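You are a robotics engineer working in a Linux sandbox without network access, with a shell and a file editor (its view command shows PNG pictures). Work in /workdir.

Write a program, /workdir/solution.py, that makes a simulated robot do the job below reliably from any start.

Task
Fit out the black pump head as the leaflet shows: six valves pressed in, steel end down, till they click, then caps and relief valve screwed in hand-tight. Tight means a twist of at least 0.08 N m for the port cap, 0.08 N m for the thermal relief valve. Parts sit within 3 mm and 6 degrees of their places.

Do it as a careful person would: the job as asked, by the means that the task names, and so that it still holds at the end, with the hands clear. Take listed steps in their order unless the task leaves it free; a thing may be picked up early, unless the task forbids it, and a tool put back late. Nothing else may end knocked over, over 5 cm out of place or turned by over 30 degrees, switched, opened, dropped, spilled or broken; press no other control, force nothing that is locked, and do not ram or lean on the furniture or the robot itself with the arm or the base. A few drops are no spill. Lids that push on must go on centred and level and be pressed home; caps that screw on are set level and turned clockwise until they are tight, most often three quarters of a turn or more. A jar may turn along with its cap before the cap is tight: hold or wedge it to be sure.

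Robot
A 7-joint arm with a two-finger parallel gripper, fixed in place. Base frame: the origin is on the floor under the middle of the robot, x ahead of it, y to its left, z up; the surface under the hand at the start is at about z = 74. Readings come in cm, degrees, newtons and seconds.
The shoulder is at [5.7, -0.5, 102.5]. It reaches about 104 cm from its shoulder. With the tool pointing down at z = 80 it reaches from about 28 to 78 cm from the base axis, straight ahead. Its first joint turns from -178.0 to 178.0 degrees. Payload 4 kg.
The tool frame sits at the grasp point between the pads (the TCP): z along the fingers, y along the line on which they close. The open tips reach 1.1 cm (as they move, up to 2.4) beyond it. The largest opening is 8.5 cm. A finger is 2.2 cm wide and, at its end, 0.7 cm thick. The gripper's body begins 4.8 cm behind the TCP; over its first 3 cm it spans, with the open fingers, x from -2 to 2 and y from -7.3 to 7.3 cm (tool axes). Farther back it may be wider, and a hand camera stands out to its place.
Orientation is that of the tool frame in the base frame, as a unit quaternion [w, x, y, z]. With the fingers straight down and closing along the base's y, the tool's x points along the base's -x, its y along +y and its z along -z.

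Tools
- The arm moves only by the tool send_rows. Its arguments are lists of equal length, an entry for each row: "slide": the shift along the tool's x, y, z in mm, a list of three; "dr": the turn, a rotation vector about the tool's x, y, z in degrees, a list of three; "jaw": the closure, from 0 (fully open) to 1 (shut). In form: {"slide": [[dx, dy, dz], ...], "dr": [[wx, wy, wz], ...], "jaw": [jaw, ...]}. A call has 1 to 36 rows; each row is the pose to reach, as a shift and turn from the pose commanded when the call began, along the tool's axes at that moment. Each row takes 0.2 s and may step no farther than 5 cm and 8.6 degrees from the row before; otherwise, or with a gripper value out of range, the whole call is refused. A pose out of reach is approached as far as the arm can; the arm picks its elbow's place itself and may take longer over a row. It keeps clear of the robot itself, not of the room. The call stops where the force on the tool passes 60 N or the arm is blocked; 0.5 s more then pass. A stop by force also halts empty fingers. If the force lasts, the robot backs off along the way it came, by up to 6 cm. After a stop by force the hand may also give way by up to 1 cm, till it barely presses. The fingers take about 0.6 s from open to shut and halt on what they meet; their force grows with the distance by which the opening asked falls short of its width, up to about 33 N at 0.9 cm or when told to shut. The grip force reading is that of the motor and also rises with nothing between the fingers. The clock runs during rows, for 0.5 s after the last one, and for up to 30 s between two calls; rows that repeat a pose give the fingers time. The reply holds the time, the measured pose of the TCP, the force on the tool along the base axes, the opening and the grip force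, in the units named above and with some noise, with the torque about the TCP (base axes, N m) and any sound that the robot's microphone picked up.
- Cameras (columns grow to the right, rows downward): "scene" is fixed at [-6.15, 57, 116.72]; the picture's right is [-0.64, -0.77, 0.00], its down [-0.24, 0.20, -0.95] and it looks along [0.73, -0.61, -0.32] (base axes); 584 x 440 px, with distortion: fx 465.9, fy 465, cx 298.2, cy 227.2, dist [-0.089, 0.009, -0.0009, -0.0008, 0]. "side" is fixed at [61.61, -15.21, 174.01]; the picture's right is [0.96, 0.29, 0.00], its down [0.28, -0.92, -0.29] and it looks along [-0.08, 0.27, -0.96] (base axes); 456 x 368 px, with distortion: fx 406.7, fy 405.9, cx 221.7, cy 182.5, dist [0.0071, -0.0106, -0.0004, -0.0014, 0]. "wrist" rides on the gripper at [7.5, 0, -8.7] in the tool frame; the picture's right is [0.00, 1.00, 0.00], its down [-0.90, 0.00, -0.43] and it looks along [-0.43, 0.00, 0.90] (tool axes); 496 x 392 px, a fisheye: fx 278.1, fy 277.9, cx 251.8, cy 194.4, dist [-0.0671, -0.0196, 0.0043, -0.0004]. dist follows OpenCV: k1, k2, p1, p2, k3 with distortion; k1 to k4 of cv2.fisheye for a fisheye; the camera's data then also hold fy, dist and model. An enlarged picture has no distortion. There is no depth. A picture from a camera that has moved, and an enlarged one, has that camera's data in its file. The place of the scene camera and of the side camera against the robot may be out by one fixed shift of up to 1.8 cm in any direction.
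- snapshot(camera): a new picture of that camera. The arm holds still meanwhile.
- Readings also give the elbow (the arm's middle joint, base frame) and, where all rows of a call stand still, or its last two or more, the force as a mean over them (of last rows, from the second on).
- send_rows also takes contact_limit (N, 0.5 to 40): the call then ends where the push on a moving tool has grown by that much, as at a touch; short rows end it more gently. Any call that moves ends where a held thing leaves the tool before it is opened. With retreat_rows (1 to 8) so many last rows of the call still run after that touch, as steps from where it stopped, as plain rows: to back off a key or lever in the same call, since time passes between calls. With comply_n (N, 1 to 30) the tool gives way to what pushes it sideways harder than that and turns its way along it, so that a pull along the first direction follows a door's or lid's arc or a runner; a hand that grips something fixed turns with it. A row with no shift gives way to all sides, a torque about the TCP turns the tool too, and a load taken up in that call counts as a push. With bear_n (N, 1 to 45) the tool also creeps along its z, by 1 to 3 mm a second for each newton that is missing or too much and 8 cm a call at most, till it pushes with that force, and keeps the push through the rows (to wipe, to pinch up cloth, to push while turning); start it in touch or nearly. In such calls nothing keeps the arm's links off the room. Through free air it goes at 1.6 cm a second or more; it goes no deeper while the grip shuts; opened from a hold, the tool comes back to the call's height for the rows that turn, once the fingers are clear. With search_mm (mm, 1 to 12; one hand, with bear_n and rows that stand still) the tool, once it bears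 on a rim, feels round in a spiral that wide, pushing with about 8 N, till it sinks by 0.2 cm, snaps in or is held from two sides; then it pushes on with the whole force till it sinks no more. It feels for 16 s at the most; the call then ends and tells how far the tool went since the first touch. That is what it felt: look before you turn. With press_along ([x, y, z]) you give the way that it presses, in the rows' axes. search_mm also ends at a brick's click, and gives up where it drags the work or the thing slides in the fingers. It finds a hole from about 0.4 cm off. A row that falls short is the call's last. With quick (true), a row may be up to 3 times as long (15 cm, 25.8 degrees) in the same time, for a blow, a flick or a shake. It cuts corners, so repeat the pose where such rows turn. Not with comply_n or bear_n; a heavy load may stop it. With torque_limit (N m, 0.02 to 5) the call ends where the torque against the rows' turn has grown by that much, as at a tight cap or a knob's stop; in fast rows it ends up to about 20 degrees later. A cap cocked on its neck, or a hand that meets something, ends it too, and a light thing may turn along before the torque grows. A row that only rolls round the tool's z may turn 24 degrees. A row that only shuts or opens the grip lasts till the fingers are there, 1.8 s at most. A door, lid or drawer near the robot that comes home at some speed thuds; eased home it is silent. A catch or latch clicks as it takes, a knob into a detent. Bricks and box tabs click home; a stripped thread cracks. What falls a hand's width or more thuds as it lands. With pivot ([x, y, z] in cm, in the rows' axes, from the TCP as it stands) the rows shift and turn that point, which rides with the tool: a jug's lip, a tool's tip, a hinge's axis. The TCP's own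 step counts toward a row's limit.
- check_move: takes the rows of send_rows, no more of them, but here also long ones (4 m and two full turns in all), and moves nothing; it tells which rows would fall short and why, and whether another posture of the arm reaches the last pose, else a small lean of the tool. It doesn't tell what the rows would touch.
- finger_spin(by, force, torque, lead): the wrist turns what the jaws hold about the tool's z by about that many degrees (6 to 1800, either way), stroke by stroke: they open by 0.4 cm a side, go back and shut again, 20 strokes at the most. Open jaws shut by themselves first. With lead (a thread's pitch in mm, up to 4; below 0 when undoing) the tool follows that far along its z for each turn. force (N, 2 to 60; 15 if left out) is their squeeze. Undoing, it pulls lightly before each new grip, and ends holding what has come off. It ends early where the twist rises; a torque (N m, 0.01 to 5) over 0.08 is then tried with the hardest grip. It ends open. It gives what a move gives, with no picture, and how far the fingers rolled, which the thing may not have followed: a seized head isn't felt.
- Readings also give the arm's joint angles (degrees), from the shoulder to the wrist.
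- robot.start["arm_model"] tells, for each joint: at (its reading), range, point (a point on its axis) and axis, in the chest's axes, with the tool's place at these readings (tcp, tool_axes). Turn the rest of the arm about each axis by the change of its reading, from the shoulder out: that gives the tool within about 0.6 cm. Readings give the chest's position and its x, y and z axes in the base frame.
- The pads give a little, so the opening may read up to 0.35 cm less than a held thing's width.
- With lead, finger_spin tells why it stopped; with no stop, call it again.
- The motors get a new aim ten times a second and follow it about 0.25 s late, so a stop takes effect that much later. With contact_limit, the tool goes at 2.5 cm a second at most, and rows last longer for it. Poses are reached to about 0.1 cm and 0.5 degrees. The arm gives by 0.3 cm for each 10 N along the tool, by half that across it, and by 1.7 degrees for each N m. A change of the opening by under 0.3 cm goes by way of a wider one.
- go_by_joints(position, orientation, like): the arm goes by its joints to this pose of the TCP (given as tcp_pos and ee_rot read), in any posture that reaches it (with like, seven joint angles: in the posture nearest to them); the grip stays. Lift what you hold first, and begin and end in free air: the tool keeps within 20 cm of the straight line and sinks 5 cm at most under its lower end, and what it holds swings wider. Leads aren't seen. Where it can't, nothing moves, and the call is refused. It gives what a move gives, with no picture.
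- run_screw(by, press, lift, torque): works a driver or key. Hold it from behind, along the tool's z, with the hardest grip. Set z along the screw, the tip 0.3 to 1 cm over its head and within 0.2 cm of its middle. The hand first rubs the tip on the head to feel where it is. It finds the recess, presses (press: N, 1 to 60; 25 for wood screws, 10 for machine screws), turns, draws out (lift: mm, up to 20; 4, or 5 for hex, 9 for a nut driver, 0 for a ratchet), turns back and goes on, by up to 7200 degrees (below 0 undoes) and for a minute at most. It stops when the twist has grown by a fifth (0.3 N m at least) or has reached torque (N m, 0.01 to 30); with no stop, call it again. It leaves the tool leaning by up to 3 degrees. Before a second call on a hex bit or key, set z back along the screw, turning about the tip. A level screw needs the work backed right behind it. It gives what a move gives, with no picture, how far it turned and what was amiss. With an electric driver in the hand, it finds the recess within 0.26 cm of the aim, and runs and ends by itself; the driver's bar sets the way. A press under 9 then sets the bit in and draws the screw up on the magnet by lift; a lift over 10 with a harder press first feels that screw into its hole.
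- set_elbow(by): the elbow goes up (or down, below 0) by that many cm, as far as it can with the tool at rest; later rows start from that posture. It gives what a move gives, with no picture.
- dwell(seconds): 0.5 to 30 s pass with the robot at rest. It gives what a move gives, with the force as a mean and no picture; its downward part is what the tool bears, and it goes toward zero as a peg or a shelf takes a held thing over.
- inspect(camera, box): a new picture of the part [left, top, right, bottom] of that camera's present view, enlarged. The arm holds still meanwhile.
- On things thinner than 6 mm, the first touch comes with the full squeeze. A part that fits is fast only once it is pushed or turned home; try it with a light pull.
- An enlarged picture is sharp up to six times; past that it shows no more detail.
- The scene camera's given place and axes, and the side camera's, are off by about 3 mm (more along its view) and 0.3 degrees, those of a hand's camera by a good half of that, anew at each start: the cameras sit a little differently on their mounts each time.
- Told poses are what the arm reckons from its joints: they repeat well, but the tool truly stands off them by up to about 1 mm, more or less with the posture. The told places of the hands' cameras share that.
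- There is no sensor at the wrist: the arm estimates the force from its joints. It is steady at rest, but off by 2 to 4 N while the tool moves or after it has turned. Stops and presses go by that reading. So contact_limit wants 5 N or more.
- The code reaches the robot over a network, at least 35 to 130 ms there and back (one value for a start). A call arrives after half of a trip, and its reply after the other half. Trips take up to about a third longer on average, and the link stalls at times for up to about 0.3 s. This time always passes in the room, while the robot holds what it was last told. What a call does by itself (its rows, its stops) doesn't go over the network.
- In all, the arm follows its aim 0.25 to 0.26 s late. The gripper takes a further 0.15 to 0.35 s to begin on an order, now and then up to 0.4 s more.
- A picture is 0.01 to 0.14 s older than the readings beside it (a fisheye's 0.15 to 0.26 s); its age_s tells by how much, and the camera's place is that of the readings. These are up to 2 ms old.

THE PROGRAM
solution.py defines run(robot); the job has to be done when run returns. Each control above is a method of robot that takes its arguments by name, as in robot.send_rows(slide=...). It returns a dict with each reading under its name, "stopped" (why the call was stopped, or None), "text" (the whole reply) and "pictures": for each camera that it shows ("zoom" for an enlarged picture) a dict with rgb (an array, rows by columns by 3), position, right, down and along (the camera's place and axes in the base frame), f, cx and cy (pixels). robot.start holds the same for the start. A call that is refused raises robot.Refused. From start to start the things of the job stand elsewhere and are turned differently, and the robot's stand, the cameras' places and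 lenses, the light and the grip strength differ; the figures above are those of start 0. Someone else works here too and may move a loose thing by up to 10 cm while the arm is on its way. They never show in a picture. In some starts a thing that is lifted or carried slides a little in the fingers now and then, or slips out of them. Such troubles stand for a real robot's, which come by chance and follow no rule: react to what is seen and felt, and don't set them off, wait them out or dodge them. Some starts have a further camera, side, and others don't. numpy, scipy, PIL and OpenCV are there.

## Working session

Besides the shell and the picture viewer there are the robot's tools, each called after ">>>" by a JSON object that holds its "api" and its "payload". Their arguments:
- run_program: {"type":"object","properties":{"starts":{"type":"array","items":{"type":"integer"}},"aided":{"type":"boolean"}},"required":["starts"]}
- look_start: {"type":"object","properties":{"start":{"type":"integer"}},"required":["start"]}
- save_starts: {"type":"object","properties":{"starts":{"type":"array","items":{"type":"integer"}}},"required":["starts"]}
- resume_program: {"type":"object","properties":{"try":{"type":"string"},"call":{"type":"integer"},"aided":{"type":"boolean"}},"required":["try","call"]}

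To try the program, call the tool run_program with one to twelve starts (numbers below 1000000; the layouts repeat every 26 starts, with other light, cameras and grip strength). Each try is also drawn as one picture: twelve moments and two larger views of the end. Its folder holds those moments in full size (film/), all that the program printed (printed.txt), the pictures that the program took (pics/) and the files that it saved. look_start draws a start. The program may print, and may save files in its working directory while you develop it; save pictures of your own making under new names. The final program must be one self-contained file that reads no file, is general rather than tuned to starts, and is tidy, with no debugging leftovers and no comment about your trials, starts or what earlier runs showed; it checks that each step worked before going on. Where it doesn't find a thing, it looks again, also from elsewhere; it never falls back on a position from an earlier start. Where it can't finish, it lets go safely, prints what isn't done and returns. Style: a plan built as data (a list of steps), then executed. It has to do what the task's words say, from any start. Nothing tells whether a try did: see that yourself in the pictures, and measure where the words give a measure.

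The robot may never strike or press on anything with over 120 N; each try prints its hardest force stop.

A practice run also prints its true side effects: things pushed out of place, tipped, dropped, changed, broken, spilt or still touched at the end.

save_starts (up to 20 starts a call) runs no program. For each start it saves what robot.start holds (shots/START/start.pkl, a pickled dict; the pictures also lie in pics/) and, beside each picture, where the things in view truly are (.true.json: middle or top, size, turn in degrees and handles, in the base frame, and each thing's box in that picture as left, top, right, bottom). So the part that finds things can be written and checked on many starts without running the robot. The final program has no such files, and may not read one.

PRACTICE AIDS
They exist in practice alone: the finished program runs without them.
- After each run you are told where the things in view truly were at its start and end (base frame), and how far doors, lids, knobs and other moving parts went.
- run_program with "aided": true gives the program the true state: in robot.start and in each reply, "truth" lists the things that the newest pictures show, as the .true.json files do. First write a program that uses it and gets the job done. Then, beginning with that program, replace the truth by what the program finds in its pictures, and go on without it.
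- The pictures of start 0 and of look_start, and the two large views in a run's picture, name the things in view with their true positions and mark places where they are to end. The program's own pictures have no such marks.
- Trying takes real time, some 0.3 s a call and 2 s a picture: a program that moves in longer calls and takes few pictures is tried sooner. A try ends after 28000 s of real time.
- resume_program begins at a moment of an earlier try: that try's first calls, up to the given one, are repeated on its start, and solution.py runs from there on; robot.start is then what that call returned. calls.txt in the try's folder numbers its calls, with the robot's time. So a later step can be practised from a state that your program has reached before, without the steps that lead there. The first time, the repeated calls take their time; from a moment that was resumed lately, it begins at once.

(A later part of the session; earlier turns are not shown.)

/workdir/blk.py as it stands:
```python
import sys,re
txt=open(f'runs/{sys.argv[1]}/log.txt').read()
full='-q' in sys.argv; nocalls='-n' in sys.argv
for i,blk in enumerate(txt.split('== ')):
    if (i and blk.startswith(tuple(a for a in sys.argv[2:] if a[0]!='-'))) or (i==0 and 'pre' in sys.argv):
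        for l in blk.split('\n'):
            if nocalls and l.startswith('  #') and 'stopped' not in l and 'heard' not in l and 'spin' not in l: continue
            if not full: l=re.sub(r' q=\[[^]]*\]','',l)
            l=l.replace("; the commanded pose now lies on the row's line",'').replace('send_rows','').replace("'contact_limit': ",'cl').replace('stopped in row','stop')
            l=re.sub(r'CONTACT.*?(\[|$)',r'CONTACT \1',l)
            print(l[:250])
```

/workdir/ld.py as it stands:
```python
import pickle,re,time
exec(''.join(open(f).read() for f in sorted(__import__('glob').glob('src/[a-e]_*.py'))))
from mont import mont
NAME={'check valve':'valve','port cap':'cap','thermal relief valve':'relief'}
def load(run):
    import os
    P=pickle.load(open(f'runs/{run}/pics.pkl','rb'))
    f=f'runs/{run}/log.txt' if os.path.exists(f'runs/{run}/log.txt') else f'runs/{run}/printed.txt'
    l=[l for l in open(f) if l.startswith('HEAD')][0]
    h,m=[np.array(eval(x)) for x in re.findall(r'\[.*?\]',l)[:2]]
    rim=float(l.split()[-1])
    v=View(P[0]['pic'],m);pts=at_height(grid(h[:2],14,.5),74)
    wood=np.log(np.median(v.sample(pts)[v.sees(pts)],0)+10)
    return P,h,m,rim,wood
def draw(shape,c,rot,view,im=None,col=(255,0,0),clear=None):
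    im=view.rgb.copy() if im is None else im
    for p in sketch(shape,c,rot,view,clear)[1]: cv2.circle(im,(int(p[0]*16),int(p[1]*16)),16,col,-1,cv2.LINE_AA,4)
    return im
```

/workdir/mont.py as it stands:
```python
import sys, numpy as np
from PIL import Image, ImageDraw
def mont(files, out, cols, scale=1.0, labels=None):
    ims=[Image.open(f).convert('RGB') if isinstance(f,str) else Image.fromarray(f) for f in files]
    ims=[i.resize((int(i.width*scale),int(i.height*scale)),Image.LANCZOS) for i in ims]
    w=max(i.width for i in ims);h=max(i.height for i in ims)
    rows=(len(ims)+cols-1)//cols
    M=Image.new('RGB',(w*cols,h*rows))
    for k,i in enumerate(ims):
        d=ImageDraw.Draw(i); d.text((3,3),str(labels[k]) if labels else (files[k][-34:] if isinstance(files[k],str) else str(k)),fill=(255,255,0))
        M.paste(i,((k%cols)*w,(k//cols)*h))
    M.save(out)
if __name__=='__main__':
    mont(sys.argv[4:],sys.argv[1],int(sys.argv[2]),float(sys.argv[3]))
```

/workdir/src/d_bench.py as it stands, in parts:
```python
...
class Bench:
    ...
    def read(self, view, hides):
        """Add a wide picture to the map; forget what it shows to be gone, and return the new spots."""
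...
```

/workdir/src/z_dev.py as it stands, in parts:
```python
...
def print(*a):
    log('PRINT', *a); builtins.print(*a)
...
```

>>> {"api": "run_program", "payload": {"starts": [68,69,70,71,72,73,74,75,76,77,78,79], "aided": true}}

```text
start 68: the program ran to its end; ended at 1078 s after 330 calls; force stops 0; side effects: none; picture: runs/019_start68/film.png
truly, at the start (base frame, cm): check valve middle [54.3, -3.0, 75.2], turned -165.0 degrees; check valve middle [53.8, 22.7, 75.2], turned -69.0 degrees; check valve middle [54.5, -10.6, 75.2], turned -95.0 degrees; check valve middle [46.5, 4.4, 75.2], turned 95.0 degrees; check valve middle [71.7, 16.1, 75.2], turned -62.0 degrees; check valve middle [60.7, 20.4, 75.2], turned 45.0 degrees; port cap middle [64.4, -10.8, 75.1], turned -124.0 degrees; port cap middle [53.5, 17.2, 75.1], turned -41.0 degrees; port cap middle [73.8, 9.4, 75.1], turned 135.0 degrees; port cap middle [75.6, -7.3, 75.1], turned 98.0 degrees; port cap middle [47.4, -11.4, 75.1], turned -23.0 degrees; port cap middle [78.1, 16.1, 75.1], turned -89.0 degrees; thermal relief valve middle [43.5, 20.8, 76.1], turned 79.0 degrees; valve leaflet middle [62.2, 38.1, 87.3], turned -6.0 degrees
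truly, at the end (base frame, cm): check valve middle [54.4, 6.3, 79.5], turned -28.0 degrees; check valve middle [63.6, 1.3, 79.5], turned -50.0 degrees; check valve middle [63.6, 6.3, 79.5], turned -37.0 degrees; check valve middle [59.0, 6.3, 79.5], turned 134.0 degrees; check valve middle [59.0, 1.3, 79.5], turned -30.0 degrees; check valve middle [54.4, 1.3, 79.5], turned 68.0 degrees; port cap middle [59.0, 6.3, 80.1], turned -45.0 degrees; port cap middle [54.4, 6.3, 80.1], turned 15.0 degrees; port cap middle [63.6, 6.3, 80.1], turned -165.0 degrees; port cap middle [59.0, 1.3, 80.1], turned 135.0 degrees; port cap middle [54.4, 1.3, 80.1], turned 15.0 degrees; port cap middle [63.6, 1.3, 80.1], turned -45.0 degrees; thermal relief valve middle [59.0, 10.5, 81.1], turned 97.0 degrees; valve leaflet middle [62.2, 38.1, 87.3], turned -6.0 degrees; ceramic plunger middle [86.7, 9.2, 75.5], turned -175.0 degrees; plunger nut middle [87.1, 15.2, 74.6], turned -175.0 degrees
truly, parts that move: light switch rocker turns from -7 (shut) to 7 (open) degrees: 7 at the start, 7 to 7 on the way, 7 at the end
All parts are fitted.

start 69: the program ran to its end; ended at 2507 s after 1352 calls; force stops 0; side effects: none; picture: runs/019_start69/film.png
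truly, at the start (base frame, cm): check valve middle [70.8, -8.8, 75.2], turned 12.0 degrees; check valve middle [52.2, -3.6, 75.2], turned -137.0 degrees; check valve middle [66.4, 1.7, 75.2], turned -16.0 degrees; check valve middle [47.5, -5.5, 75.2], turned -2.0 degrees; check valve middle [69.5, -21.0, 75.2], turned -169.0 degrees; check valve middle [73.5, -17.6, 75.2], turned -97.0 degrees; port cap middle [76.3, -9.1, 75.1], turned 73.0 degrees; port cap middle [74.3, -25.8, 75.1], turned -176.0 degrees; port cap middle [42.5, -36.5, 75.1], turned -160.0 degrees; port cap middle [48.0, -25.0, 75.1], turned 37.0 degrees; port cap middle [40.8, -18.7, 75.1], turned -172.0 degrees; port cap middle [74.6, -37.7, 75.1], turned 177.0 degrees; thermal relief valve middle [65.0, -31.8, 76.1], turned 148.0 degrees; oil seal middle [57.5, -47.1, 74.4], turned 95.0 degrees; ceramic plunger middle [64.2, -46.7, 75.5], turned 95.0 degrees; oil seal middle [57.5, -52.9, 74.4], turned 138.0 degrees
truly, at the end (base frame, cm): check valve middle [56.3, -14.4, 79.5], turned -26.0 degrees; check valve middle [61.3, -23.6, 79.5], turned -180.0 degrees; check valve middle [61.3, -14.4, 79.5], turned -62.0 degrees; check valve middle [61.3, -19.0, 79.5], turned -38.0 degrees; check valve middle [56.3, -23.6, 79.5], turned 135.0 degrees; check valve middle [56.3, -19.0, 79.5], turned -126.0 degrees; port cap middle [61.3, -23.6, 80.1], turned 165.0 degrees; port cap middle [56.3, -19.0, 80.1], turned 165.0 degrees; port cap middle [61.3, -19.0, 80.1], turned -135.0 degrees; port cap middle [56.3, -23.6, 80.1], turned -15.0 degrees; port cap middle [56.3, -14.4, 80.1], turned 165.0 degrees; port cap middle [61.3, -14.4, 80.1], turned 165.0 degrees; thermal relief valve middle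 [49.9, -22.1, 75.1], turned 138.0 degrees; valve leaflet middle [91.5, -25.2, 87.3], turned -84.0 degrees; ceramic plunger middle [64.2, -46.7, 75.5], turned 95.0 degrees; oil seal middle [57.5, -47.1, 74.4], turned 95.0 degrees
port cap at port 4: the part slipped out of the fingers; trying again
thermal relief valve at port 7: the part is not in its port; trying again
thermal relief valve at port 7: the fallen part cannot be reached; trying again
thermal relief valve at port 7: the fallen part cannot be reached; trying again
thermal relief valve at port 7: the fallen part cannot be reached; trying again
thermal relief valve at port 7: the fallen part cannot be reached; trying again
thermal relief valve at port 7: the fallen part cannot be reached; trying again
thermal relief valve at port 7: the fallen part cannot be reached; trying again
thermal relief valve at port 7: the fallen part cannot be reached; trying again
thermal relief valve at port 7: the fallen part cannot be reached; trying again
thermal relief valve at port 7: the fallen part cannot be reached; trying again
thermal relief valve at port 7: the fallen part cannot be reached; trying again
thermal relief valve at port 7: the fallen part cannot be reached; trying again
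thermal relief valve at port 7: the fallen part cannot be reached; trying again
thermal relief valve at port 7: the fallen part cannot be reached; trying again
thermal relief valve at port 7: the fallen part cannot be reached; trying again
thermal relief valve at port 7: the fallen part cannot be reached; trying again
thermal relief valve at port 7: the fallen part cannot be reached; trying again
thermal relief valve at port 7: the fallen part cannot be reached; trying again
thermal relief valve at port 7: the fallen part cannot be reached; trying again
thermal relief valve at port 7: the fallen part cannot be reached; trying again
thermal relief valve at port 7: the fallen part cannot be reached; trying again
thermal relief valve at port 7: the fallen part cannot be reached; trying again
thermal relief valve at port 7: the fallen part cannot be reached; trying again
thermal relief valve at port 7: the fallen part cannot be reached; trying again
Stopped: the thermal relief valve could not be fitted.
Not done: thermal relief valve 7

start 70: the program ran to its end; ended at 1196 s after 390 calls; force stops 0; side effects: none; picture: runs/019_start70/film.png
truly, at the start (base frame, cm): check valve middle [45.1, 32.6, 75.2], turned 7.0 degrees; check valve middle [38.1, 20.4, 75.2], turned -117.0 degrees; check valve middle [69.9, 38.8, 75.2], turned -48.0 degrees; check valve middle [74.7, 26.4, 75.2], turned -173.0 degrees; check valve middle [49.6, 13.3, 75.2], turned -60.0 degrees; check valve middle [45.6, 21.6, 75.2], turned -50.0 degrees; port cap middle [72.9, 31.7, 75.1], turned -56.0 degrees; port cap middle [66.0, 11.2, 75.1], turned 142.0 degrees; port cap middle [73.4, 11.2, 75.1], turned -14.0 degrees; port cap middle [52.4, -2.7, 75.1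], turned -155.0 degrees; port cap middle [52.8, 19.3, 75.1], turned -122.0 degrees; port cap middle [64.8, 4.7, 75.1], turned 55.0 degrees; thermal relief valve middle [51.3, 39.2, 76.1], turned 55.0 degrees
truly, at the end (base frame, cm): check valve middle [63.6, 23.1, 79.5], turned -33.0 degrees; check valve middle [60.0, 19.6, 79.5], turned -150.0 degrees; check valve middle [56.8, 22.8, 79.5], turned -78.0 degrees; check valve middle [53.5, 26.1, 79.5], turned 165.0 degrees; check valve middle [60.3, 26.4, 79.5], turned -76.0 degrees; check valve middle [57.1, 29.6, 79.5], turned -77.0 degrees; port cap middle [63.6, 23.1, 80.1], turned -89.0 degrees; port cap middle [60.3, 26.4, 80.1], turned 150.0 degrees; port cap middle [53.5, 26.1, 80.1], turned -29.0 degrees; port cap middle [60.0, 19.6, 80.1], turned -149.0 degrees; port cap middle [57.1, 29.6, 80.1], turned -149.0 degrees; port cap middle [56.8, 22.8, 80.1], turned 30.0 degrees; thermal relief valve middle [63.3, 29.3, 81.1], turned 14.0 degrees; valve leaflet middle [86.7, 44.7, 87.3], turned -56.0 degrees; ceramic plunger middle [82.0, 8.8, 75.5], turned 140.0 degrees; plunger nut middle [86.5, 12.8, 74.6], turned 140.0 degrees
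All parts are fitted.

start 71: the program ran to its end; ended at 1126 s after 327 calls; force stops 0; side effects: none; picture: runs/019_start71/film.png
truly, at the start (base frame, cm): check valve middle [46.0, 28.9, 75.2], turned 152.0 degrees; check valve middle [59.8, 37.2, 75.2], turned 180.0 degrees; check valve middle [79.8, 30.5, 75.2], turned -91.0 degrees; check valve middle [37.3, 11.0, 75.2], turned -67.0 degrees; check valve middle [78.0, 10.2, 75.2], turned 86.0 degrees; check valve middle [54.5, 45.1, 75.2], turned -29.0 degrees; port cap middle [72.4, 12.2, 75.1], turned 102.0 degrees; port cap middle [72.1, 3.2, 75.1], turned -71.0 degrees; port cap middle [48.6, 34.8, 75.1], turned -49.0 degrees; port cap middle [75.1, 32.3, 75.1], turned 42.0 degrees; port cap middle [56.6, 8.5, 75.1], turned -127.0 degrees; port cap middle [77.8, 19.0, 75.1], turned 126.0 degrees; thermal relief valve middle [59.9, 43.3, 76.1], turned -125.0 degrees; oil seal middle [81.0, 0.3, 74.4], turned 140.0 degrees; ceramic plunger middle [85.5, 5.3, 75.5], turned 140.0 degrees
truly, at the end (base frame, cm): check valve middle [63.9, 22.8, 79.5], turned 115.0 degrees; check valve middle [60.6, 26.1, 79.5], turned 145.0 degrees; check valve middle [57.1, 22.6, 79.5], turned -96.0 degrees; check valve middle [63.6, 16.1, 79.5], turned -85.0 degrees; check valve middle [67.1, 19.6, 79.5], turned 78.0 degrees; check valve middle [60.3, 19.3, 79.5], turned 18.0 degrees; port cap middle [60.6, 26.1, 80.1], turned 90.0 degrees; port cap middle [63.6, 16.1, 80.1], turned -89.0 degrees; port cap middle [60.3, 19.3, 80.1], turned -90.0 degrees; port cap middle [57.1, 22.6, 80.1], turned 30.0 degrees; port cap middle [63.9, 22.8, 80.1], turned -150.0 degrees; port cap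 middle [67.1, 19.6, 80.1], turned 151.0 degrees; thermal relief valve middle [66.8, 25.8, 81.1], turned -164.0 degrees; valve leaflet middle [90.0, 41.0, 87.3], turned -48.0 degrees; ceramic plunger middle [85.5, 5.3, 75.5], turned 140.0 degrees; plunger nut middle [90.0, 9.3, 74.6], turned 140.0 degrees
truly, parts that move: light switch rocker turns from -7 (shut) to 7 (open) degrees: 7 at the start, 7 to 7 on the way, 7 at the end
All parts are fitted.

start 72: the program ran to its end; ended at 1116 s after 334 calls; force stops 0; side effects: none; picture: runs/019_start72/film.png
truly, at the start (base frame, cm): check valve middle [68.9, -27.3, 75.2], turned 78.0 degrees; check valve middle [48.3, -18.7, 75.2], turned -64.0 degrees; check valve middle [47.6, -13.0, 75.2], turned 91.0 degrees; check valve middle [71.9, -13.9, 75.2], turned -111.0 degrees; check valve middle [74.2, -31.2, 75.2], turned 173.0 degrees; check valve middle [39.5, -9.0, 75.2], turned -157.0 degrees; port cap middle [49.4, -2.3, 75.1], turned 36.0 degrees; port cap middle [47.2, -38.0, 75.1], turned 94.0 degrees; port cap middle [69.1, -33.7, 75.1], turned 162.0 degrees; port cap middle [56.9, -27.5, 75.1], turned -21.0 degrees; port cap middle [71.7, -7.0, 75.1], turned -5.0 degrees; port cap middle [40.0, -16.9, 75.1], turned 11.0 degrees; thermal relief valve middle [62.1, -0.9, 76.1], turned 179.0 degrees; oil seal middle [57.5, -42.1, 74.4], turned 95.0 degrees; oil seal middle [57.5, -47.9, 74.4], turned 138.0 degrees; ceramic plunger middle [64.2, -41.7, 75.5], turned 95.0 degrees
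truly, at the end (base frame, cm): check valve middle [56.3, -9.4, 79.5], turned 57.0 degrees; check valve middle [61.3, -14.0, 79.5], turned -86.0 degrees; check valve middle [61.3, -9.4, 79.5], turned 63.0 degrees; check valve middle [61.3, -18.6, 79.5], turned -146.0 degrees; check valve middle [56.3, -18.6, 79.5], turned 153.0 degrees; check valve middle [56.3, -14.0, 79.5], turned 174.0 degrees; port cap middle [61.3, -18.6, 80.1], turned -14.0 degrees; port cap middle [56.3, -18.6, 80.1], turned 45.0 degrees; port cap middle [56.3, -14.0, 80.1], turned 166.0 degrees; port cap middle [61.3, -9.4, 80.1], turned -14.0 degrees; port cap middle [61.3, -14.0, 80.1], turned -15.0 degrees; port cap middle [56.3, -9.4, 80.1], turned -14.0 degrees; thermal relief valve middle [65.5, -14.0, 81.1], turned 135.0 degrees; valve leaflet middle [93.2, -18.7, 87.3], turned -84.0 degrees; ceramic plunger middle [64.2, -41.7, 75.5], turned 95.0 degrees; plunger nut middle [70.2, -42.1, 74.6], turned 95.0 degrees
All parts are fitted.

start 73: the program ran to its end; ended at 1163 s after 375 calls; force stops 0; side effects: none; picture: runs/019_start73/film.png
truly, at the start (base frame, cm): check valve middle [45.2, 38.1, 75.2], turned 115.0 degrees; check valve middle [37.4, 18.6, 75.2], turned 146.0 degrees; check valve middle [58.2, 41.2, 75.2], turned 126.0 degrees; check valve middle [50.1, 33.5, 75.2], turned 106.0 degrees; check valve middle [57.6, 11.1, 75.2], turned 147.0 degrees; check valve middle [45.1, 23.5, 75.2], turned 158.0 degrees; port cap middle [81.4, 17.0, 75.1], turned 104.0 degrees; port cap middle [74.0, 18.8, 75.1], turned 136.0 degrees; port cap middle [50.7, 39.7, 75.1], turned 176.0 degrees; port cap middle [50.0, 11.4, 75.1], turned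 -4.0 degrees; port cap middle [67.9, 10.8, 75.1], turned -7.0 degrees; port cap middle [67.1, 39.1, 75.1], turned -158.0 degrees; thermal relief valve middle [34.1, 27.4, 76.1], turned -132.0 degrees; oil seal middle [77.5, 3.8, 74.4], turned 140.0 degrees
truly, at the end (base frame, cm): check valve middle [53.5, 26.1, 79.5], turned 72.0 degrees; check valve middle [60.0, 19.6, 79.5], turned 116.0 degrees; check valve middle [63.6, 23.1, 79.5], turned 88.0 degrees; check valve middle [57.1, 29.6, 79.5], turned 130.0 degrees; check valve middle [56.8, 22.8, 79.5], turned 139.0 degrees; check valve middle [60.3, 26.4, 79.5], turned 129.0 degrees; port cap middle [60.0, 19.6, 80.1], turned 31.0 degrees; port cap middle [60.3, 26.4, 80.1], turned 150.0 degrees; port cap middle [56.8, 22.8, 80.1], turned 151.0 degrees; port cap middle [57.1, 29.6, 80.1], turned -29.0 degrees; port cap middle [63.6, 23.1, 80.1], turned -29.0 degrees; port cap middle [53.5, 26.1, 80.1], turned 150.0 degrees; thermal relief valve middle [63.3, 29.3, 81.1], turned -176.0 degrees; valve leaflet middle [81.6, 47.2, 87.3], turned -50.0 degrees; ceramic plunger middle [82.0, 8.8, 75.5], turned 140.0 degrees; plunger nut middle [86.5, 12.8, 74.6], turned 140.0 degrees
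valve at port 3: the part is not where it was; trying again
All parts are fitted.

start 74: the program ran to its end; ended at 1105 s after 339 calls; force stops 0; side effects: none; picture: runs/019_start74/film.png
truly, at the start (base frame, cm): check valve middle [73.3, 3.1, 75.2], turned -141.0 degrees; check valve middle [67.7, 25.8, 75.2], turned 25.0 degrees; check valve middle [50.6, 15.2, 75.2], turned -118.0 degrees; check valve middle [67.7, 33.3, 75.2], turned 80.0 degrees; check valve middle [48.2, 25.7, 75.2], turned -161.0 degrees; check valve middle [51.1, 30.9, 75.2], turned -29.0 degrees; port cap middle [58.9, -4.5, 75.1], turned -122.0 degrees; port cap middle [77.1, -12.1, 75.1], turned -42.0 degrees; port cap middle [71.2, -8.1, 75.1], turned -153.0 degrees; port cap middle [78.1, 7.8, 75.1], turned -56.0 degrees; port cap middle [75.3, 19.6, 75.1], turned -127.0 degrees; port cap middle [83.2, 15.2, 75.1], turned 107.0 degrees; thermal relief valve middle [51.3, 0.9, 76.1], turned -25.0 degrees
truly, at the end (base frame, cm): check valve middle [67.1, 12.5, 79.5], turned -143.0 degrees; check valve middle [63.9, 15.8, 79.5], turned -9.0 degrees; check valve middle [60.6, 19.0, 79.5], turned -136.0 degrees; check valve middle [60.3, 12.2, 79.5], turned 51.0 degrees; check valve middle [57.1, 15.5, 79.5], turned 168.0 degrees; check valve middle [63.6, 9.0, 79.5], turned -63.0 degrees; port cap middle [67.1, 12.5, 80.1], turned -90.0 degrees; port cap middle [63.6, 9.0, 80.1], turned -29.0 degrees; port cap middle [60.3, 12.2, 80.1], turned -150.0 degrees; port cap middle [63.9, 15.8, 80.1], turned -90.0 degrees; port cap middle [60.6, 19.0, 80.1], turned -149.0 degrees; port cap middle [57.1, 15.5, 80.1], turned 90.0 degrees; thermal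 relief valve middle [66.8, 18.7, 81.1], turned -29.0 degrees; valve leaflet middle [87.6, 36.8, 87.3], turned -53.0 degrees; ceramic plunger middle [85.5, -1.8, 75.5], turned 140.0 degrees; plunger nut middle [90.0, 2.2, 74.6], turned 140.0 degrees
All parts are fitted.

start 75: the program ran to its end; ended at 1090 s after 326 calls; force stops 0; side effects: none; picture: runs/019_start75/film.png
truly, at the start (base frame, cm): check valve middle [55.5, -5.7, 75.2], turned -137.0 degrees; check valve middle [42.8, -9.3, 75.2], turned 141.0 degrees; check valve middle [67.5, -16.0, 75.2], turned 150.0 degrees; check valve middle [60.3, -2.1, 75.2], turned -16.0 degrees; check valve middle [49.2, -38.1, 75.2], turned -128.0 degrees; check valve middle [66.5, -5.9, 75.2], turned 141.0 degrees; port cap middle [65.0, -34.8, 75.1], turned -85.0 degrees; port cap middle [36.3, -23.9, 75.1], turned -158.0 degrees; port cap middle [72.1, -25.2, 75.1], turned 139.0 degrees; port cap middle [37.8, -38.4, 75.1], turned 122.0 degrees; port cap middle [55.3, -31.5, 75.1], turned -35.0 degrees; port cap middle [35.4, -18.3, 75.1], turned 78.0 degrees; thermal relief valve middle [46.6, -4.3, 76.1], turned 17.0 degrees
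truly, at the end (base frame, cm): check valve middle [56.3, -14.4, 79.5], turned -176.0 degrees; check valve middle [56.3, -19.0, 79.5], turned 120.0 degrees; check valve middle [51.3, -14.4, 79.5], turned -60.0 degrees; check valve middle [51.3, -23.6, 79.5], turned -131.0 degrees; check valve middle [51.3, -19.0, 79.5], turned 100.0 degrees; port cap middle [51.3, -19.0, 80.1], turned -74.0 degrees; port cap middle [56.3, -19.0, 80.1], turned -135.0 degrees; port cap middle [51.3, -14.4, 80.1], turned 106.0 degrees; port cap middle [51.3, -23.6, 80.1], turned 106.0 degrees; port cap middle [56.3, -14.4, 80.1], turned -15.0 degrees; port cap middle [56.3, -23.6, 80.1], turned 46.0 degrees; thermal relief valve middle [60.5, -19.0, 81.1], turned -23.0 degrees; valve leaflet middle [88.0, -20.3, 87.3], turned -83.0 degrees; ceramic plunger middle [59.2, -46.7, 75.5], turned 95.0 degrees; plunger nut middle [65.2, -47.1, 74.6], turned 95.0 degrees; oil seal middle [52.5, -47.1, 74.4], turned 95.0 degrees
truly, parts that move: light switch rocker turns from -7 (shut) to 7 (open) degrees: 7 at the start, 7 to 7 on the way, 7 at the end
All parts are fitted.

start 76: the program ran to its end; ended at 1144 s after 336 calls; force stops 0; side effects: none; picture: runs/019_start76/film.png
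truly, at the start (base frame, cm): check valve middle [36.6, 44.5, 75.2], turned -34.0 degrees; check valve middle [42.3, 44.7, 75.2], turned -91.0 degrees; check valve middle [46.4, 51.9, 75.2], turned -109.0 degrees; check valve middle [42.3, 38.5, 75.2], turned 64.0 degrees; check valve middle [53.4, 53.0, 75.2], turned -30.0 degrees; check valve middle [67.1, 47.9, 75.2], turned -170.0 degrees; port cap middle [77.7, 26.9, 75.1], turned 11.0 degrees; port cap middle [61.9, 19.6, 75.1], turned -10.0 degrees; port cap middle [71.1, 39.5, 75.1], turned -102.0 degrees; port cap middle [45.1, 30.3, 75.1], turned -75.0 degrees; port cap middle [51.7, 11.3, 75.1], turned -137.0 degrees; port cap middle [70.6, 21.4, 75.1], turned -44.0 degrees; thermal relief valve middle [66.1, 29.3, 76.1], turned -169.0 degrees
truly, at the end (base frame, cm): check valve middle [56.5, 30.2, 79.5], turned -90.0 degrees; check valve middle [56.8, 37.0, 79.5], turned -140.0 degrees; check valve middle [53.2, 33.4, 79.5], turned -163.0 degrees; check valve middle [53.5, 40.2, 79.5], turned 56.0 degrees; check valve middle [50.0, 36.7, 79.5], turned -77.0 degrees; check valve middle [60.0, 33.7, 79.5], turned 152.0 degrees; port cap middle [53.2, 33.4, 80.1], turned 31.0 degrees; port cap middle [60.0, 33.7, 80.1], turned -30.0 degrees; port cap middle [56.8, 37.0, 80.1], turned -151.0 degrees; port cap middle [53.5, 40.2, 80.1], turned -90.0 degrees; port cap middle [56.5, 30.2, 80.1], turned -150.0 degrees; port cap middle [50.0, 36.7, 80.1], turned -89.0 degrees; thermal relief valve middle [59.8, 40.0, 81.1], turned -175.0 degrees; valve leaflet middle [83.7, 53.9, 87.3], turned -54.0 degrees; ceramic plunger middle [78.4, 19.4, 75.5], turned 140.0 degrees; plunger nut middle [82.9,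 23.4, 74.6], turned 140.0 degrees
All parts are fitted.

start 77: the program ran to its end; ended at 1254 s after 350 calls; force stops 0; side effects: none; picture: runs/019_start77/film.png
truly, at the start (base frame, cm): check valve middle [78.0, -18.2, 75.2], turned -96.0 degrees; check valve middle [47.8, -9.1, 75.2], turned -132.0 degrees; check valve middle [63.1, -31.9, 75.2], turned -11.0 degrees; check valve middle [69.2, -6.5, 75.2], turned 63.0 degrees; check valve middle [71.0, -11.8, 75.2], turned 89.0 degrees; check valve middle [75.9, -23.8, 75.2], turned 128.0 degrees; port cap middle [39.3, -9.9, 75.1], turned 91.0 degrees; port cap middle [73.4, -19.1, 75.1], turned 108.0 degrees; port cap middle [40.9, -27.1, 75.1], turned -126.0 degrees; port cap middle [59.0, -36.6, 75.1], turned -31.0 degrees; port cap middle [62.2, -1.4, 75.1], turned -46.0 degrees; port cap middle [65.3, -41.4, 75.1], turned 65.0 degrees; thermal relief valve middle [50.5, -4.2, 76.1], turned 26.0 degrees
truly, at the end (base frame, cm): check valve middle [56.3, -23.6, 79.5], turned -126.0 degrees; check valve middle [61.3, -23.6, 79.5], turned -164.0 degrees; check valve middle [61.3, -14.4, 79.5], turned -28.0 degrees; check valve middle [56.3, -14.4, 79.5], turned 24.0 degrees; check valve middle [61.3, -19.0, 79.5], turned 55.0 degrees; check valve middle [56.3, -19.0, 79.5], turned 102.0 degrees; port cap middle [56.3, -19.0, 80.1], turned 45.0 degrees; port cap middle [61.3, -14.4, 80.1], turned 105.0 degrees; port cap middle [56.3, -14.4, 80.1], turned -135.0 degrees; port cap middle [61.3, -19.0, 80.1], turned -16.0 degrees; port cap middle [61.3, -23.6, 80.1], turned -76.0 degrees; port cap middle [56.3, -23.6, 80.1], turned -14.0 degrees; thermal relief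 valve middle [65.5, -19.0, 81.1], turned -13.0 degrees; valve leaflet middle [93.3, -21.8, 87.3], turned -96.0 degrees; ceramic plunger middle [64.2, -46.7, 75.5], turned 95.0 degrees; plunger nut middle [70.2, -47.1, 74.6], turned 95.0 degrees
All parts are fitted.

start 78: the program ran to its end; ended at 1145 s after 342 calls; force stops 0; side effects: none; picture: runs/019_start78/film.png
truly, at the start (base frame, cm): check valve middle [42.0, 6.2, 75.2], turned -104.0 degrees; check valve middle [52.0, 28.7, 75.2], turned -118.0 degrees; check valve middle [56.6, 1.4, 75.2], turned -36.0 degrees; check valve middle [68.8, 34.4, 75.2], turned -63.0 degrees; check valve middle [50.2, 10.6, 75.2], turned -26.0 degrees; check valve middle [47.5, 17.9, 75.2], turned -148.0 degrees; port cap middle [76.2, 0.9, 75.1], turned -146.0 degrees; port cap middle [80.5, 8.7, 75.1], turned 46.0 degrees; port cap middle [49.1, 2.8, 75.1], turned 102.0 degrees; port cap middle [72.3, 26.8, 75.1], turned -104.0 degrees; port cap middle [63.3, -0.7, 75.1], turned -97.0 degrees; port cap middle [82.3, 17.9, 75.1], turned 27.0 degrees; thermal relief valve middle [49.9, 22.8, 76.1], turned -172.0 degrees
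truly, at the end (base frame, cm): check valve middle [60.3, 12.2, 79.5], turned -112.0 degrees; check valve middle [57.1, 15.5, 79.5], turned -150.0 degrees; check valve middle [63.9, 15.8, 79.5], turned -38.0 degrees; check valve middle [63.6, 9.0, 79.5], turned -92.0 degrees; check valve middle [60.6, 19.0, 79.5], turned -41.0 degrees; check valve middle [67.1, 12.5, 79.5], turned -170.0 degrees; port cap middle [60.3, 12.2, 80.1], turned -149.0 degrees; port cap middle [57.1, 15.5, 80.1], turned -9.0 degrees; port cap middle [67.1, 12.5, 80.1], turned 90.0 degrees; port cap middle [63.9, 15.8, 80.1], turned -149.0 degrees; port cap middle [60.6, 19.0, 80.1], turned -90.0 degrees; port cap middle [63.6, 9.0, 80.1], turned 30.0 degrees; thermal relief valve middle [66.8, 18.7, 81.1], turned 161.0 degrees; valve leaflet middle [88.0, 34.4, 87.3], turned -47.0 degrees; ceramic plunger middle [85.5, -1.8, 75.5], turned 140.0 degrees; plunger nut middle [90.0, 2.2, 74.6], turned 140.0 degrees
truly, parts that move: light switch rocker turns from -7 (shut) to 7 (open) degrees: 7 at the start, 7 to 7 on the way, 7 at the end
All parts are fitted.

start 79: the program ran to its end; ended at 1242 s after 409 calls; force stops 0; side effects: none; picture: runs/019_start79/film.png
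truly, at the start (base frame, cm): check valve middle [75.1, 34.2, 75.2], turned -138.0 degrees; check valve middle [39.0, 26.7, 75.2], turned -15.0 degrees; check valve middle [42.7, 20.2, 75.2], turned 80.0 degrees; check valve middle [65.1, 41.9, 75.2], turned 0.0 degrees; check valve middle [47.6, 32.6, 75.2], turned 89.0 degrees; check valve middle [62.8, 45.9, 75.2], turned -146.0 degrees; port cap middle [58.5, 4.1, 75.1], turned 55.0 degrees; port cap middle [46.9, 23.3, 75.1], turned 113.0 degrees; port cap middle [57.7, 48.0, 75.1], turned -51.0 degrees; port cap middle [61.7, 13.7, 75.1], turned 104.0 degrees; port cap middle [73.5, 13.4, 75.1], turned 141.0 degrees; port cap middle [54.6, 11.5, 75.1], turned -84.0 degrees; thermal relief valve middle [49.9, 38.4, 76.1], turned 79.0 degrees
truly, at the end (base frame, cm): check valve middle [63.9, 29.9, 79.5], turned -164.0 degrees; check valve middle [63.6, 23.1, 79.5], turned -53.0 degrees; check valve middle [60.3, 26.4, 79.5], turned 46.0 degrees; check valve middle [60.6, 33.2, 79.5], turned -54.0 degrees; check valve middle [67.1, 26.7, 79.5], turned 48.0 degrees; check valve middle [57.1, 29.6, 79.5], turned 175.0 degrees; port cap middle [63.6, 23.1, 80.1], turned 31.0 degrees; port cap middle [63.9, 29.9, 80.1], turned 91.0 degrees; port cap middle [60.3, 26.4, 80.1], turned -89.0 degrees; port cap middle [60.6, 33.2, 80.1], turned 90.0 degrees; port cap middle [57.1, 29.6, 80.1], turned 150.0 degrees; port cap middle [67.1, 26.7, 80.1], turned -90.0 degrees; thermal relief valve middle [66.8, 32.9, 81.1], turned 40.0 degrees; valve leaflet middle [88.4, 51.1, 87.3], turned -33.0 degrees; ceramic plunger middle [85.5, 12.4, 75.5], turned 140.0 degrees; plunger nut middle [90.0, 16.3, 74.6], turned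 140.0 degrees
port cap at port 2: the part slipped out of the fingers; trying again
All parts are fitted.
```

```bash
cd /workdir && grep -h "finger_spin" runs/019_start78/log.txt | cut -c1-420 | sed 's/ q=\[[^]]*\]//; s/{[^}]*}//'; echo; python blk.py 019_start69 'relief 6' | grep -v inspect | head -42 | cut -c1-300 | sed 's/ q=\[[^]]*\]//; s/; the commanded.*//'
```

```text
  #179 finger_spin t=302.6 p=[60.66, 19.03, 83.17] F=[-0.9, 3.4, 0.3] w=4.11 g=0.0  ['fingers rolled: 890.0', 'strokes: 6']
  #180 finger_spin t=338.0 p=[60.64, 19.0, 83.15] F=[-2.4, 0.5, -1.3] w=4.11 g=0.0 the twist at the wrist rose to the torque asked for ['fingers rolled: 180.0', 'strokes: 4']
  #204 finger_spin t=431.2 p=[63.94, 15.75, 83.36] F=[1.0, 1.4, -0.4] w=4.11 g=0.1  ['fingers rolled: 890.0', 'strokes: 6']
  #205 finger_spin t=470.1 p=[63.95, 15.74, 83.62] F=[-0.9, -1.0, 0.2] w=0.0 g=20.5 the grip shut on nothing ['fingers rolled: 180.0', 'strokes: 3']
  #215 finger_spin t=492.9 p=[63.8, 15.72, 83.08] F=[-1.5, 1.1, -0.7] w=4.11 g=0.0 the twist at the wrist rose to the torque asked for ['fingers rolled: 0.0', 'strokes: 2']
  #236 finger_spin t=581.0 p=[67.15, 12.47, 83.39] F=[-0.5, -0.1, 1.5] w=4.11 g=0.1  ['fingers rolled: 890.0', 'strokes: 6']
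  #237 finger_spin t=616.8 p=[67.13, 12.46, 83.35] F=[-1.0, -0.1, -0.5] w=4.11 g=0.1 the twist at the wrist rose to the torque asked for ['fingers rolled: 180.0', 'strokes: 4']
  #258 finger_spin t=707.1 p=[57.08, 15.48, 83.28] F=[2.8, 2.0, 2.6] w=4.11 g=0.1  ['fingers rolled: 900.0', 'strokes: 6']
  #259 finger_spin t=743.8 p=[57.15, 15.46, 83.23] F=[0.6, -0.7, 0.1] w=4.11 g=0.1 the twist at the wrist rose to the torque asked for ['fingers rolled: 218.0', 'strokes: 4']
  #280 finger_spin t=833.0 p=[60.48, 12.19, 83.19] F=[0.9, 1.8, -0.7] w=4.11 g=0.1  ['fingers rolled: 900.0', 'strokes: 6']
  #281 finger_spin t=859.3 p=[60.42, 12.2, 83.2] F=[0.8, 1.4, 0.3] w=4.11 g=0.1 the twist at the wrist rose to the torque asked for ['fingers rolled: 143.0', 'strokes: 3']
  #302 finger_spin t=952.8 p=[63.63, 8.97, 83.24] F=[1.0, 0.6, -2.0] w=4.11 g=0.1  ['fingers rolled: 900.0', 'strokes: 6']
  #303 finger_spin t=988.1 p=[63.67, 8.93, 83.26] F=[-0.1, -2.0, -1.5] w=4.11 g=0.1 the twist at the wrist rose to the torque asked for ['fingers rolled: 181.0', 'strokes: 4']
  #331 finger_spin t=1089.1 p=[66.94, 18.75, 84.77] F=[-0.7, 0.7, 3.1] w=2.6 g=0.1  ['fingers rolled: 880.0', 'strokes: 6']
  #332 finger_spin t=1133.1 p=[66.9, 18.68, 84.79] F=[-1.8, 0.0, 1.6] w=2.55 g=0.1 the twist at the wrist rose to the torque asked for ['fingers rolled: 192.0', 'strokes: 5']

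relief 6
> fit (relief 6)
> view_head ([58.89, -19.09, 90.13],79.84)
  #415  t=1158.0 p=[57.59, -22.83, 88.17] F=[-0.7, -0.1, -1.7] w=8.51 g=0.0  
  #417  t=1161.3 p=[59.09, -18.8, 88.21] F=[-0.8, -1.8, 1.5] w=8.51 g=0.1  
  #418  t=1164.5 p=[60.3, -15.26, 88.13] F=[-1.3, -2.2, -1.5] w=8.51 g=0.2  
  #420  t=1168.0 p=[55.2, -17.68, 88.16] F=[-1.4, 0.0, -0.2] w=8.51 g=0.0  
< view_head (.,.,.) 
< locate <relief [65.12, -31.93, 76.19] tilt 0 az 0 x -2> 
> take (<relief [65.12, -31.93, 76.19] tilt 0 az 0 x -2>)
< standing_grip ([65.12, -31.93, 76.34],-58.38,0) 
  #422  t=1170.7 p=[65.25, -31.87, 81.63] F=[-2.7, -1.7, 0.1] w=2.87 g=0.0  
< recognise <relief [65.09, -31.85, 76.19] tilt 0 az 0 x -2> [65.12, -31.93, 76.19] T:thermal rel [65.0, -31.8, 76.1] tilt 0 yaw 148.0 r0.91/0.94 r0.33/0.43
> grip (<relief [65.09, -31.85, 76.19] tilt 0 az 0 x -2>,[65.09, -31.85, 76.34],-58.38,0)
  #424  t=1171.8 p=[65.11, -31.8, 81.66] F=[-2.4, -1.2, -0.6] w=2.87 g=0.0  
  #425 {cl8} t=1173.6 p=[65.08, -31.87, 78.67] F=[-0.2, 0.2, 0.8] w=2.87 g=0.0  
  #426  t=1174.8 p=[65.13, -31.85, 78.71] F=[-0.3, 1.4, 0.4] w=1.72 g=19.4  
> set_in (6)
> carry ([52.19, -19.11, 79.84],-44.87,0.00,2.00)
  #427  t=1178.0 p=[52.17, -19.04, 86.59] F=[-0.8, 1.0, 0.0] w=1.68 g=20.0  
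< carry [52.24, -19.08, 82.16] 
> measure_grip (6)
< measure_grip [52.2, -19.03, 79.84] [0.06, 0.05, 0.18][-0.0, 0.0, -1.0]T:thermal rel [52.1, -19.0, 84.0] tilt 1 yaw 161.0 r0.63/0.77 r0.63/0.78 r0.63/0.78
  #429  t=1179.1 p=[52.18, -18.98, 86.58] F=[-0.1, -0.6, -0.2] w=1.68 g=19.9  
  #430 {cl7} t=1180.7 p=[52.16, -19.01, 84.9] F=[0.0, -1.2, -0.3] w=1.68 g=19.2  
  #431 {cl10} t=1182.3 p=[52.12, -19.02, 83.73] F=[0.1, 0.9, -0.3] w=1.68 g=20.1  
  #432  t=1183.8 p=[52.13, -19.02, 83.74] F=[-0.7, 1.8, 0.9] w=2.48 g=0.0  
< set_in None T:port cap [56.3, -19.0, 80.1] tilt 0 yaw 165.0
> screw (relief 6)
  #433  t=1185.2 p=[52.19, -19.08, 84.98] F=[-0.1, 0.6, -2.3] w=2.77 g=0.0  
  #434 {cl8} t=1186.0 p=[52.19, -19.08, 84.95] F=[0.8, 0.3, 0.1] w=2.77 g=0.1  
  #435 finger_spin{'by': 1080, 'force': 20, 'torque': 0.2, 'lead': 1.5} t=1188.4 p=[52.19, -19.08, 84.96] F=[0.3, 0.8, -0.1] w=0.0 g=15.9 the jaws are shut, and hold nothing ['fingers rolled: 0.0', 'strokes: 0']
  #436  t=1189.7 p=[52.19, -19.08, 84.96] F=[-0.2, -0.3, 0.1] w=2.81 g=0.0  
  #437  t=1190.5 p=[52.2, -19.1, 86.89] F=[-0.2, 0.7, 1.2] w=2.81 g=0.0  
  #438  t=1191.3 p=[52.19, -19.1, 86.85] F=[0.7, 0.0, 1.6] w=2.81 g=0.1  
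> feel ([52.19, -19.11, 79.84],83.39,6)
  #439  t=1192.1 p=[52.17, -19.11, 86.54] F=[0.2, 0.7, 1.4] w=2.81 g=0.0  
  #440  t=1193.3 p=[52.26, -19.07, 86.54] F=[0.3, 0.8, 1.5] w=0.0 g=15.7  
  #441 {cl6} t=1195.5 p=[52.22, -19.06, 84.79] F=[-0.2, 1.8, 1.4] w=0.0 g=16.7  
< feel 82.44 T:port cap [56.3, -19.0, 80.1] tilt 0 yaw 165.0
  #442  t=1196.3 p=[52.22, -19.08, 85.61] F=[0.2, 1.0, 0.3] w=0.0 g=16.3  
! screw Trouble('the part is not in its port')Traceback (most recent call last):
  File "/workdir/blk.py", line 11, in <module>
    print(l[:250])
    ~~~~~^^^^^^^^^
BrokenPipeError: [Errno 32] Broken pipe
```

```bash
cd /workdir && python blk.py 019_start69 'relief 6' > /tmp/b.txt; sed -n '43,200p' /tmp/b.txt | grep -E "changes|< recognise <|turn_over|turning" | head -12 | cut -c1-260; cat > t29.py <<'EOF'
exec(open('ld.py').read())
P=pickle.load(open('runs/019_start69/pics.pkl','rb'))
ims=[p for p in P if 421<=p['n']<=428 or (p['n']>442 and 'search_head' in p['tag'])][:5]+[p for p in P if p['n']>442 and 'view_head' in p['tag']][:1]
print([(p['n'],p['tag']) for p in ims])
cv2.imwrite('/tmp/m.png',np.vstack([np.hstack([cv2.resize(p['pic']['rgb'],(420,420)) for p in ims[i:i+3]]) for i in (0,3)])[...,::-1])
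for p in P:
    if p['n'] in (423,428) or p in ims[2:3]: print(p['n'],[(t['name'],t['centre'],t['tilt']) for t in p['truth'] if 'relief' in t['name']])
EOF
python t29.py 2>&1 | tail -5
```

```text
< changes [[50.89, -21.69, 75.84], [49.29, -23.09, 74.84], [64.89, -29.69, 74.84]] 
< recognise <relief [50.02, -22.13, 75.08] tilt 95 az -132 x 44> [50.89, -21.69, 76.04] T:thermal rel [49.9, -22.1, 75.1] tilt 95 yaw 138.0 r0.60/0.84 r0.60/0.84 r0.59/0.83 r0.59/0.82 r0.53/0.84 r0.50/0.85
> turn_over (<relief [50.02, -22.13, 75.08] tilt 95 az -132 x 44>)
! turn_over Trouble('the fallen part cannot be reached')
< changes [[50.89, -21.69, 75.84], [64.89, -29.89, 74.84], [58.09, -11.69, 78.64]] 
< recognise <relief [50.02, -22.16, 75.09] tilt 94 az -132 x 36> [50.89, -21.69, 76.04] T:thermal rel [49.9, -22.1, 75.1] tilt 95 yaw 138.0 r0.53/0.83 r0.53/0.83 r0.53/0.82 r0.52/0.82 r0.47/0.84 r0.47/0.84
> turn_over (<relief [50.02, -22.16, 75.09] tilt 94 az -132 x 36>)
! turn_over Trouble('the fallen part cannot be reached')
< changes [[49.29, -23.09, 74.84], [50.89, -21.69, 75.84], [64.89, -29.69, 74.84]] 
< recognise <relief [50.02, -22.16, 75.08] tilt 94 az -132 x 51> [49.29, -23.09, 75.04] T:thermal rel [49.9, -22.1, 75.1] tilt 95 yaw 138.0 r0.63/0.89 r0.63/0.89 r0.60/0.90 r0.57/0.91 r0.57/0.90 r0.55/0.91
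> turn_over (<relief [50.02, -22.16, 75.08] tilt 94 az -132 x 51>)
! turn_over Trouble('the fallen part cannot be reached')
[(421, 'relief 6/view_head'), (423, 'relief 6/take'), (428, 'relief 6/measure_grip'), (479, 'relief 6/search_head'), (481, 'relief 6/search_head'), (472, 'relief 6/view_head')]
423 [('thermal relief valve', [65.0, -31.8, 76.1], 0)]
428 [('thermal relief valve', [52.1, -19.0, 84.0], 1)]
```

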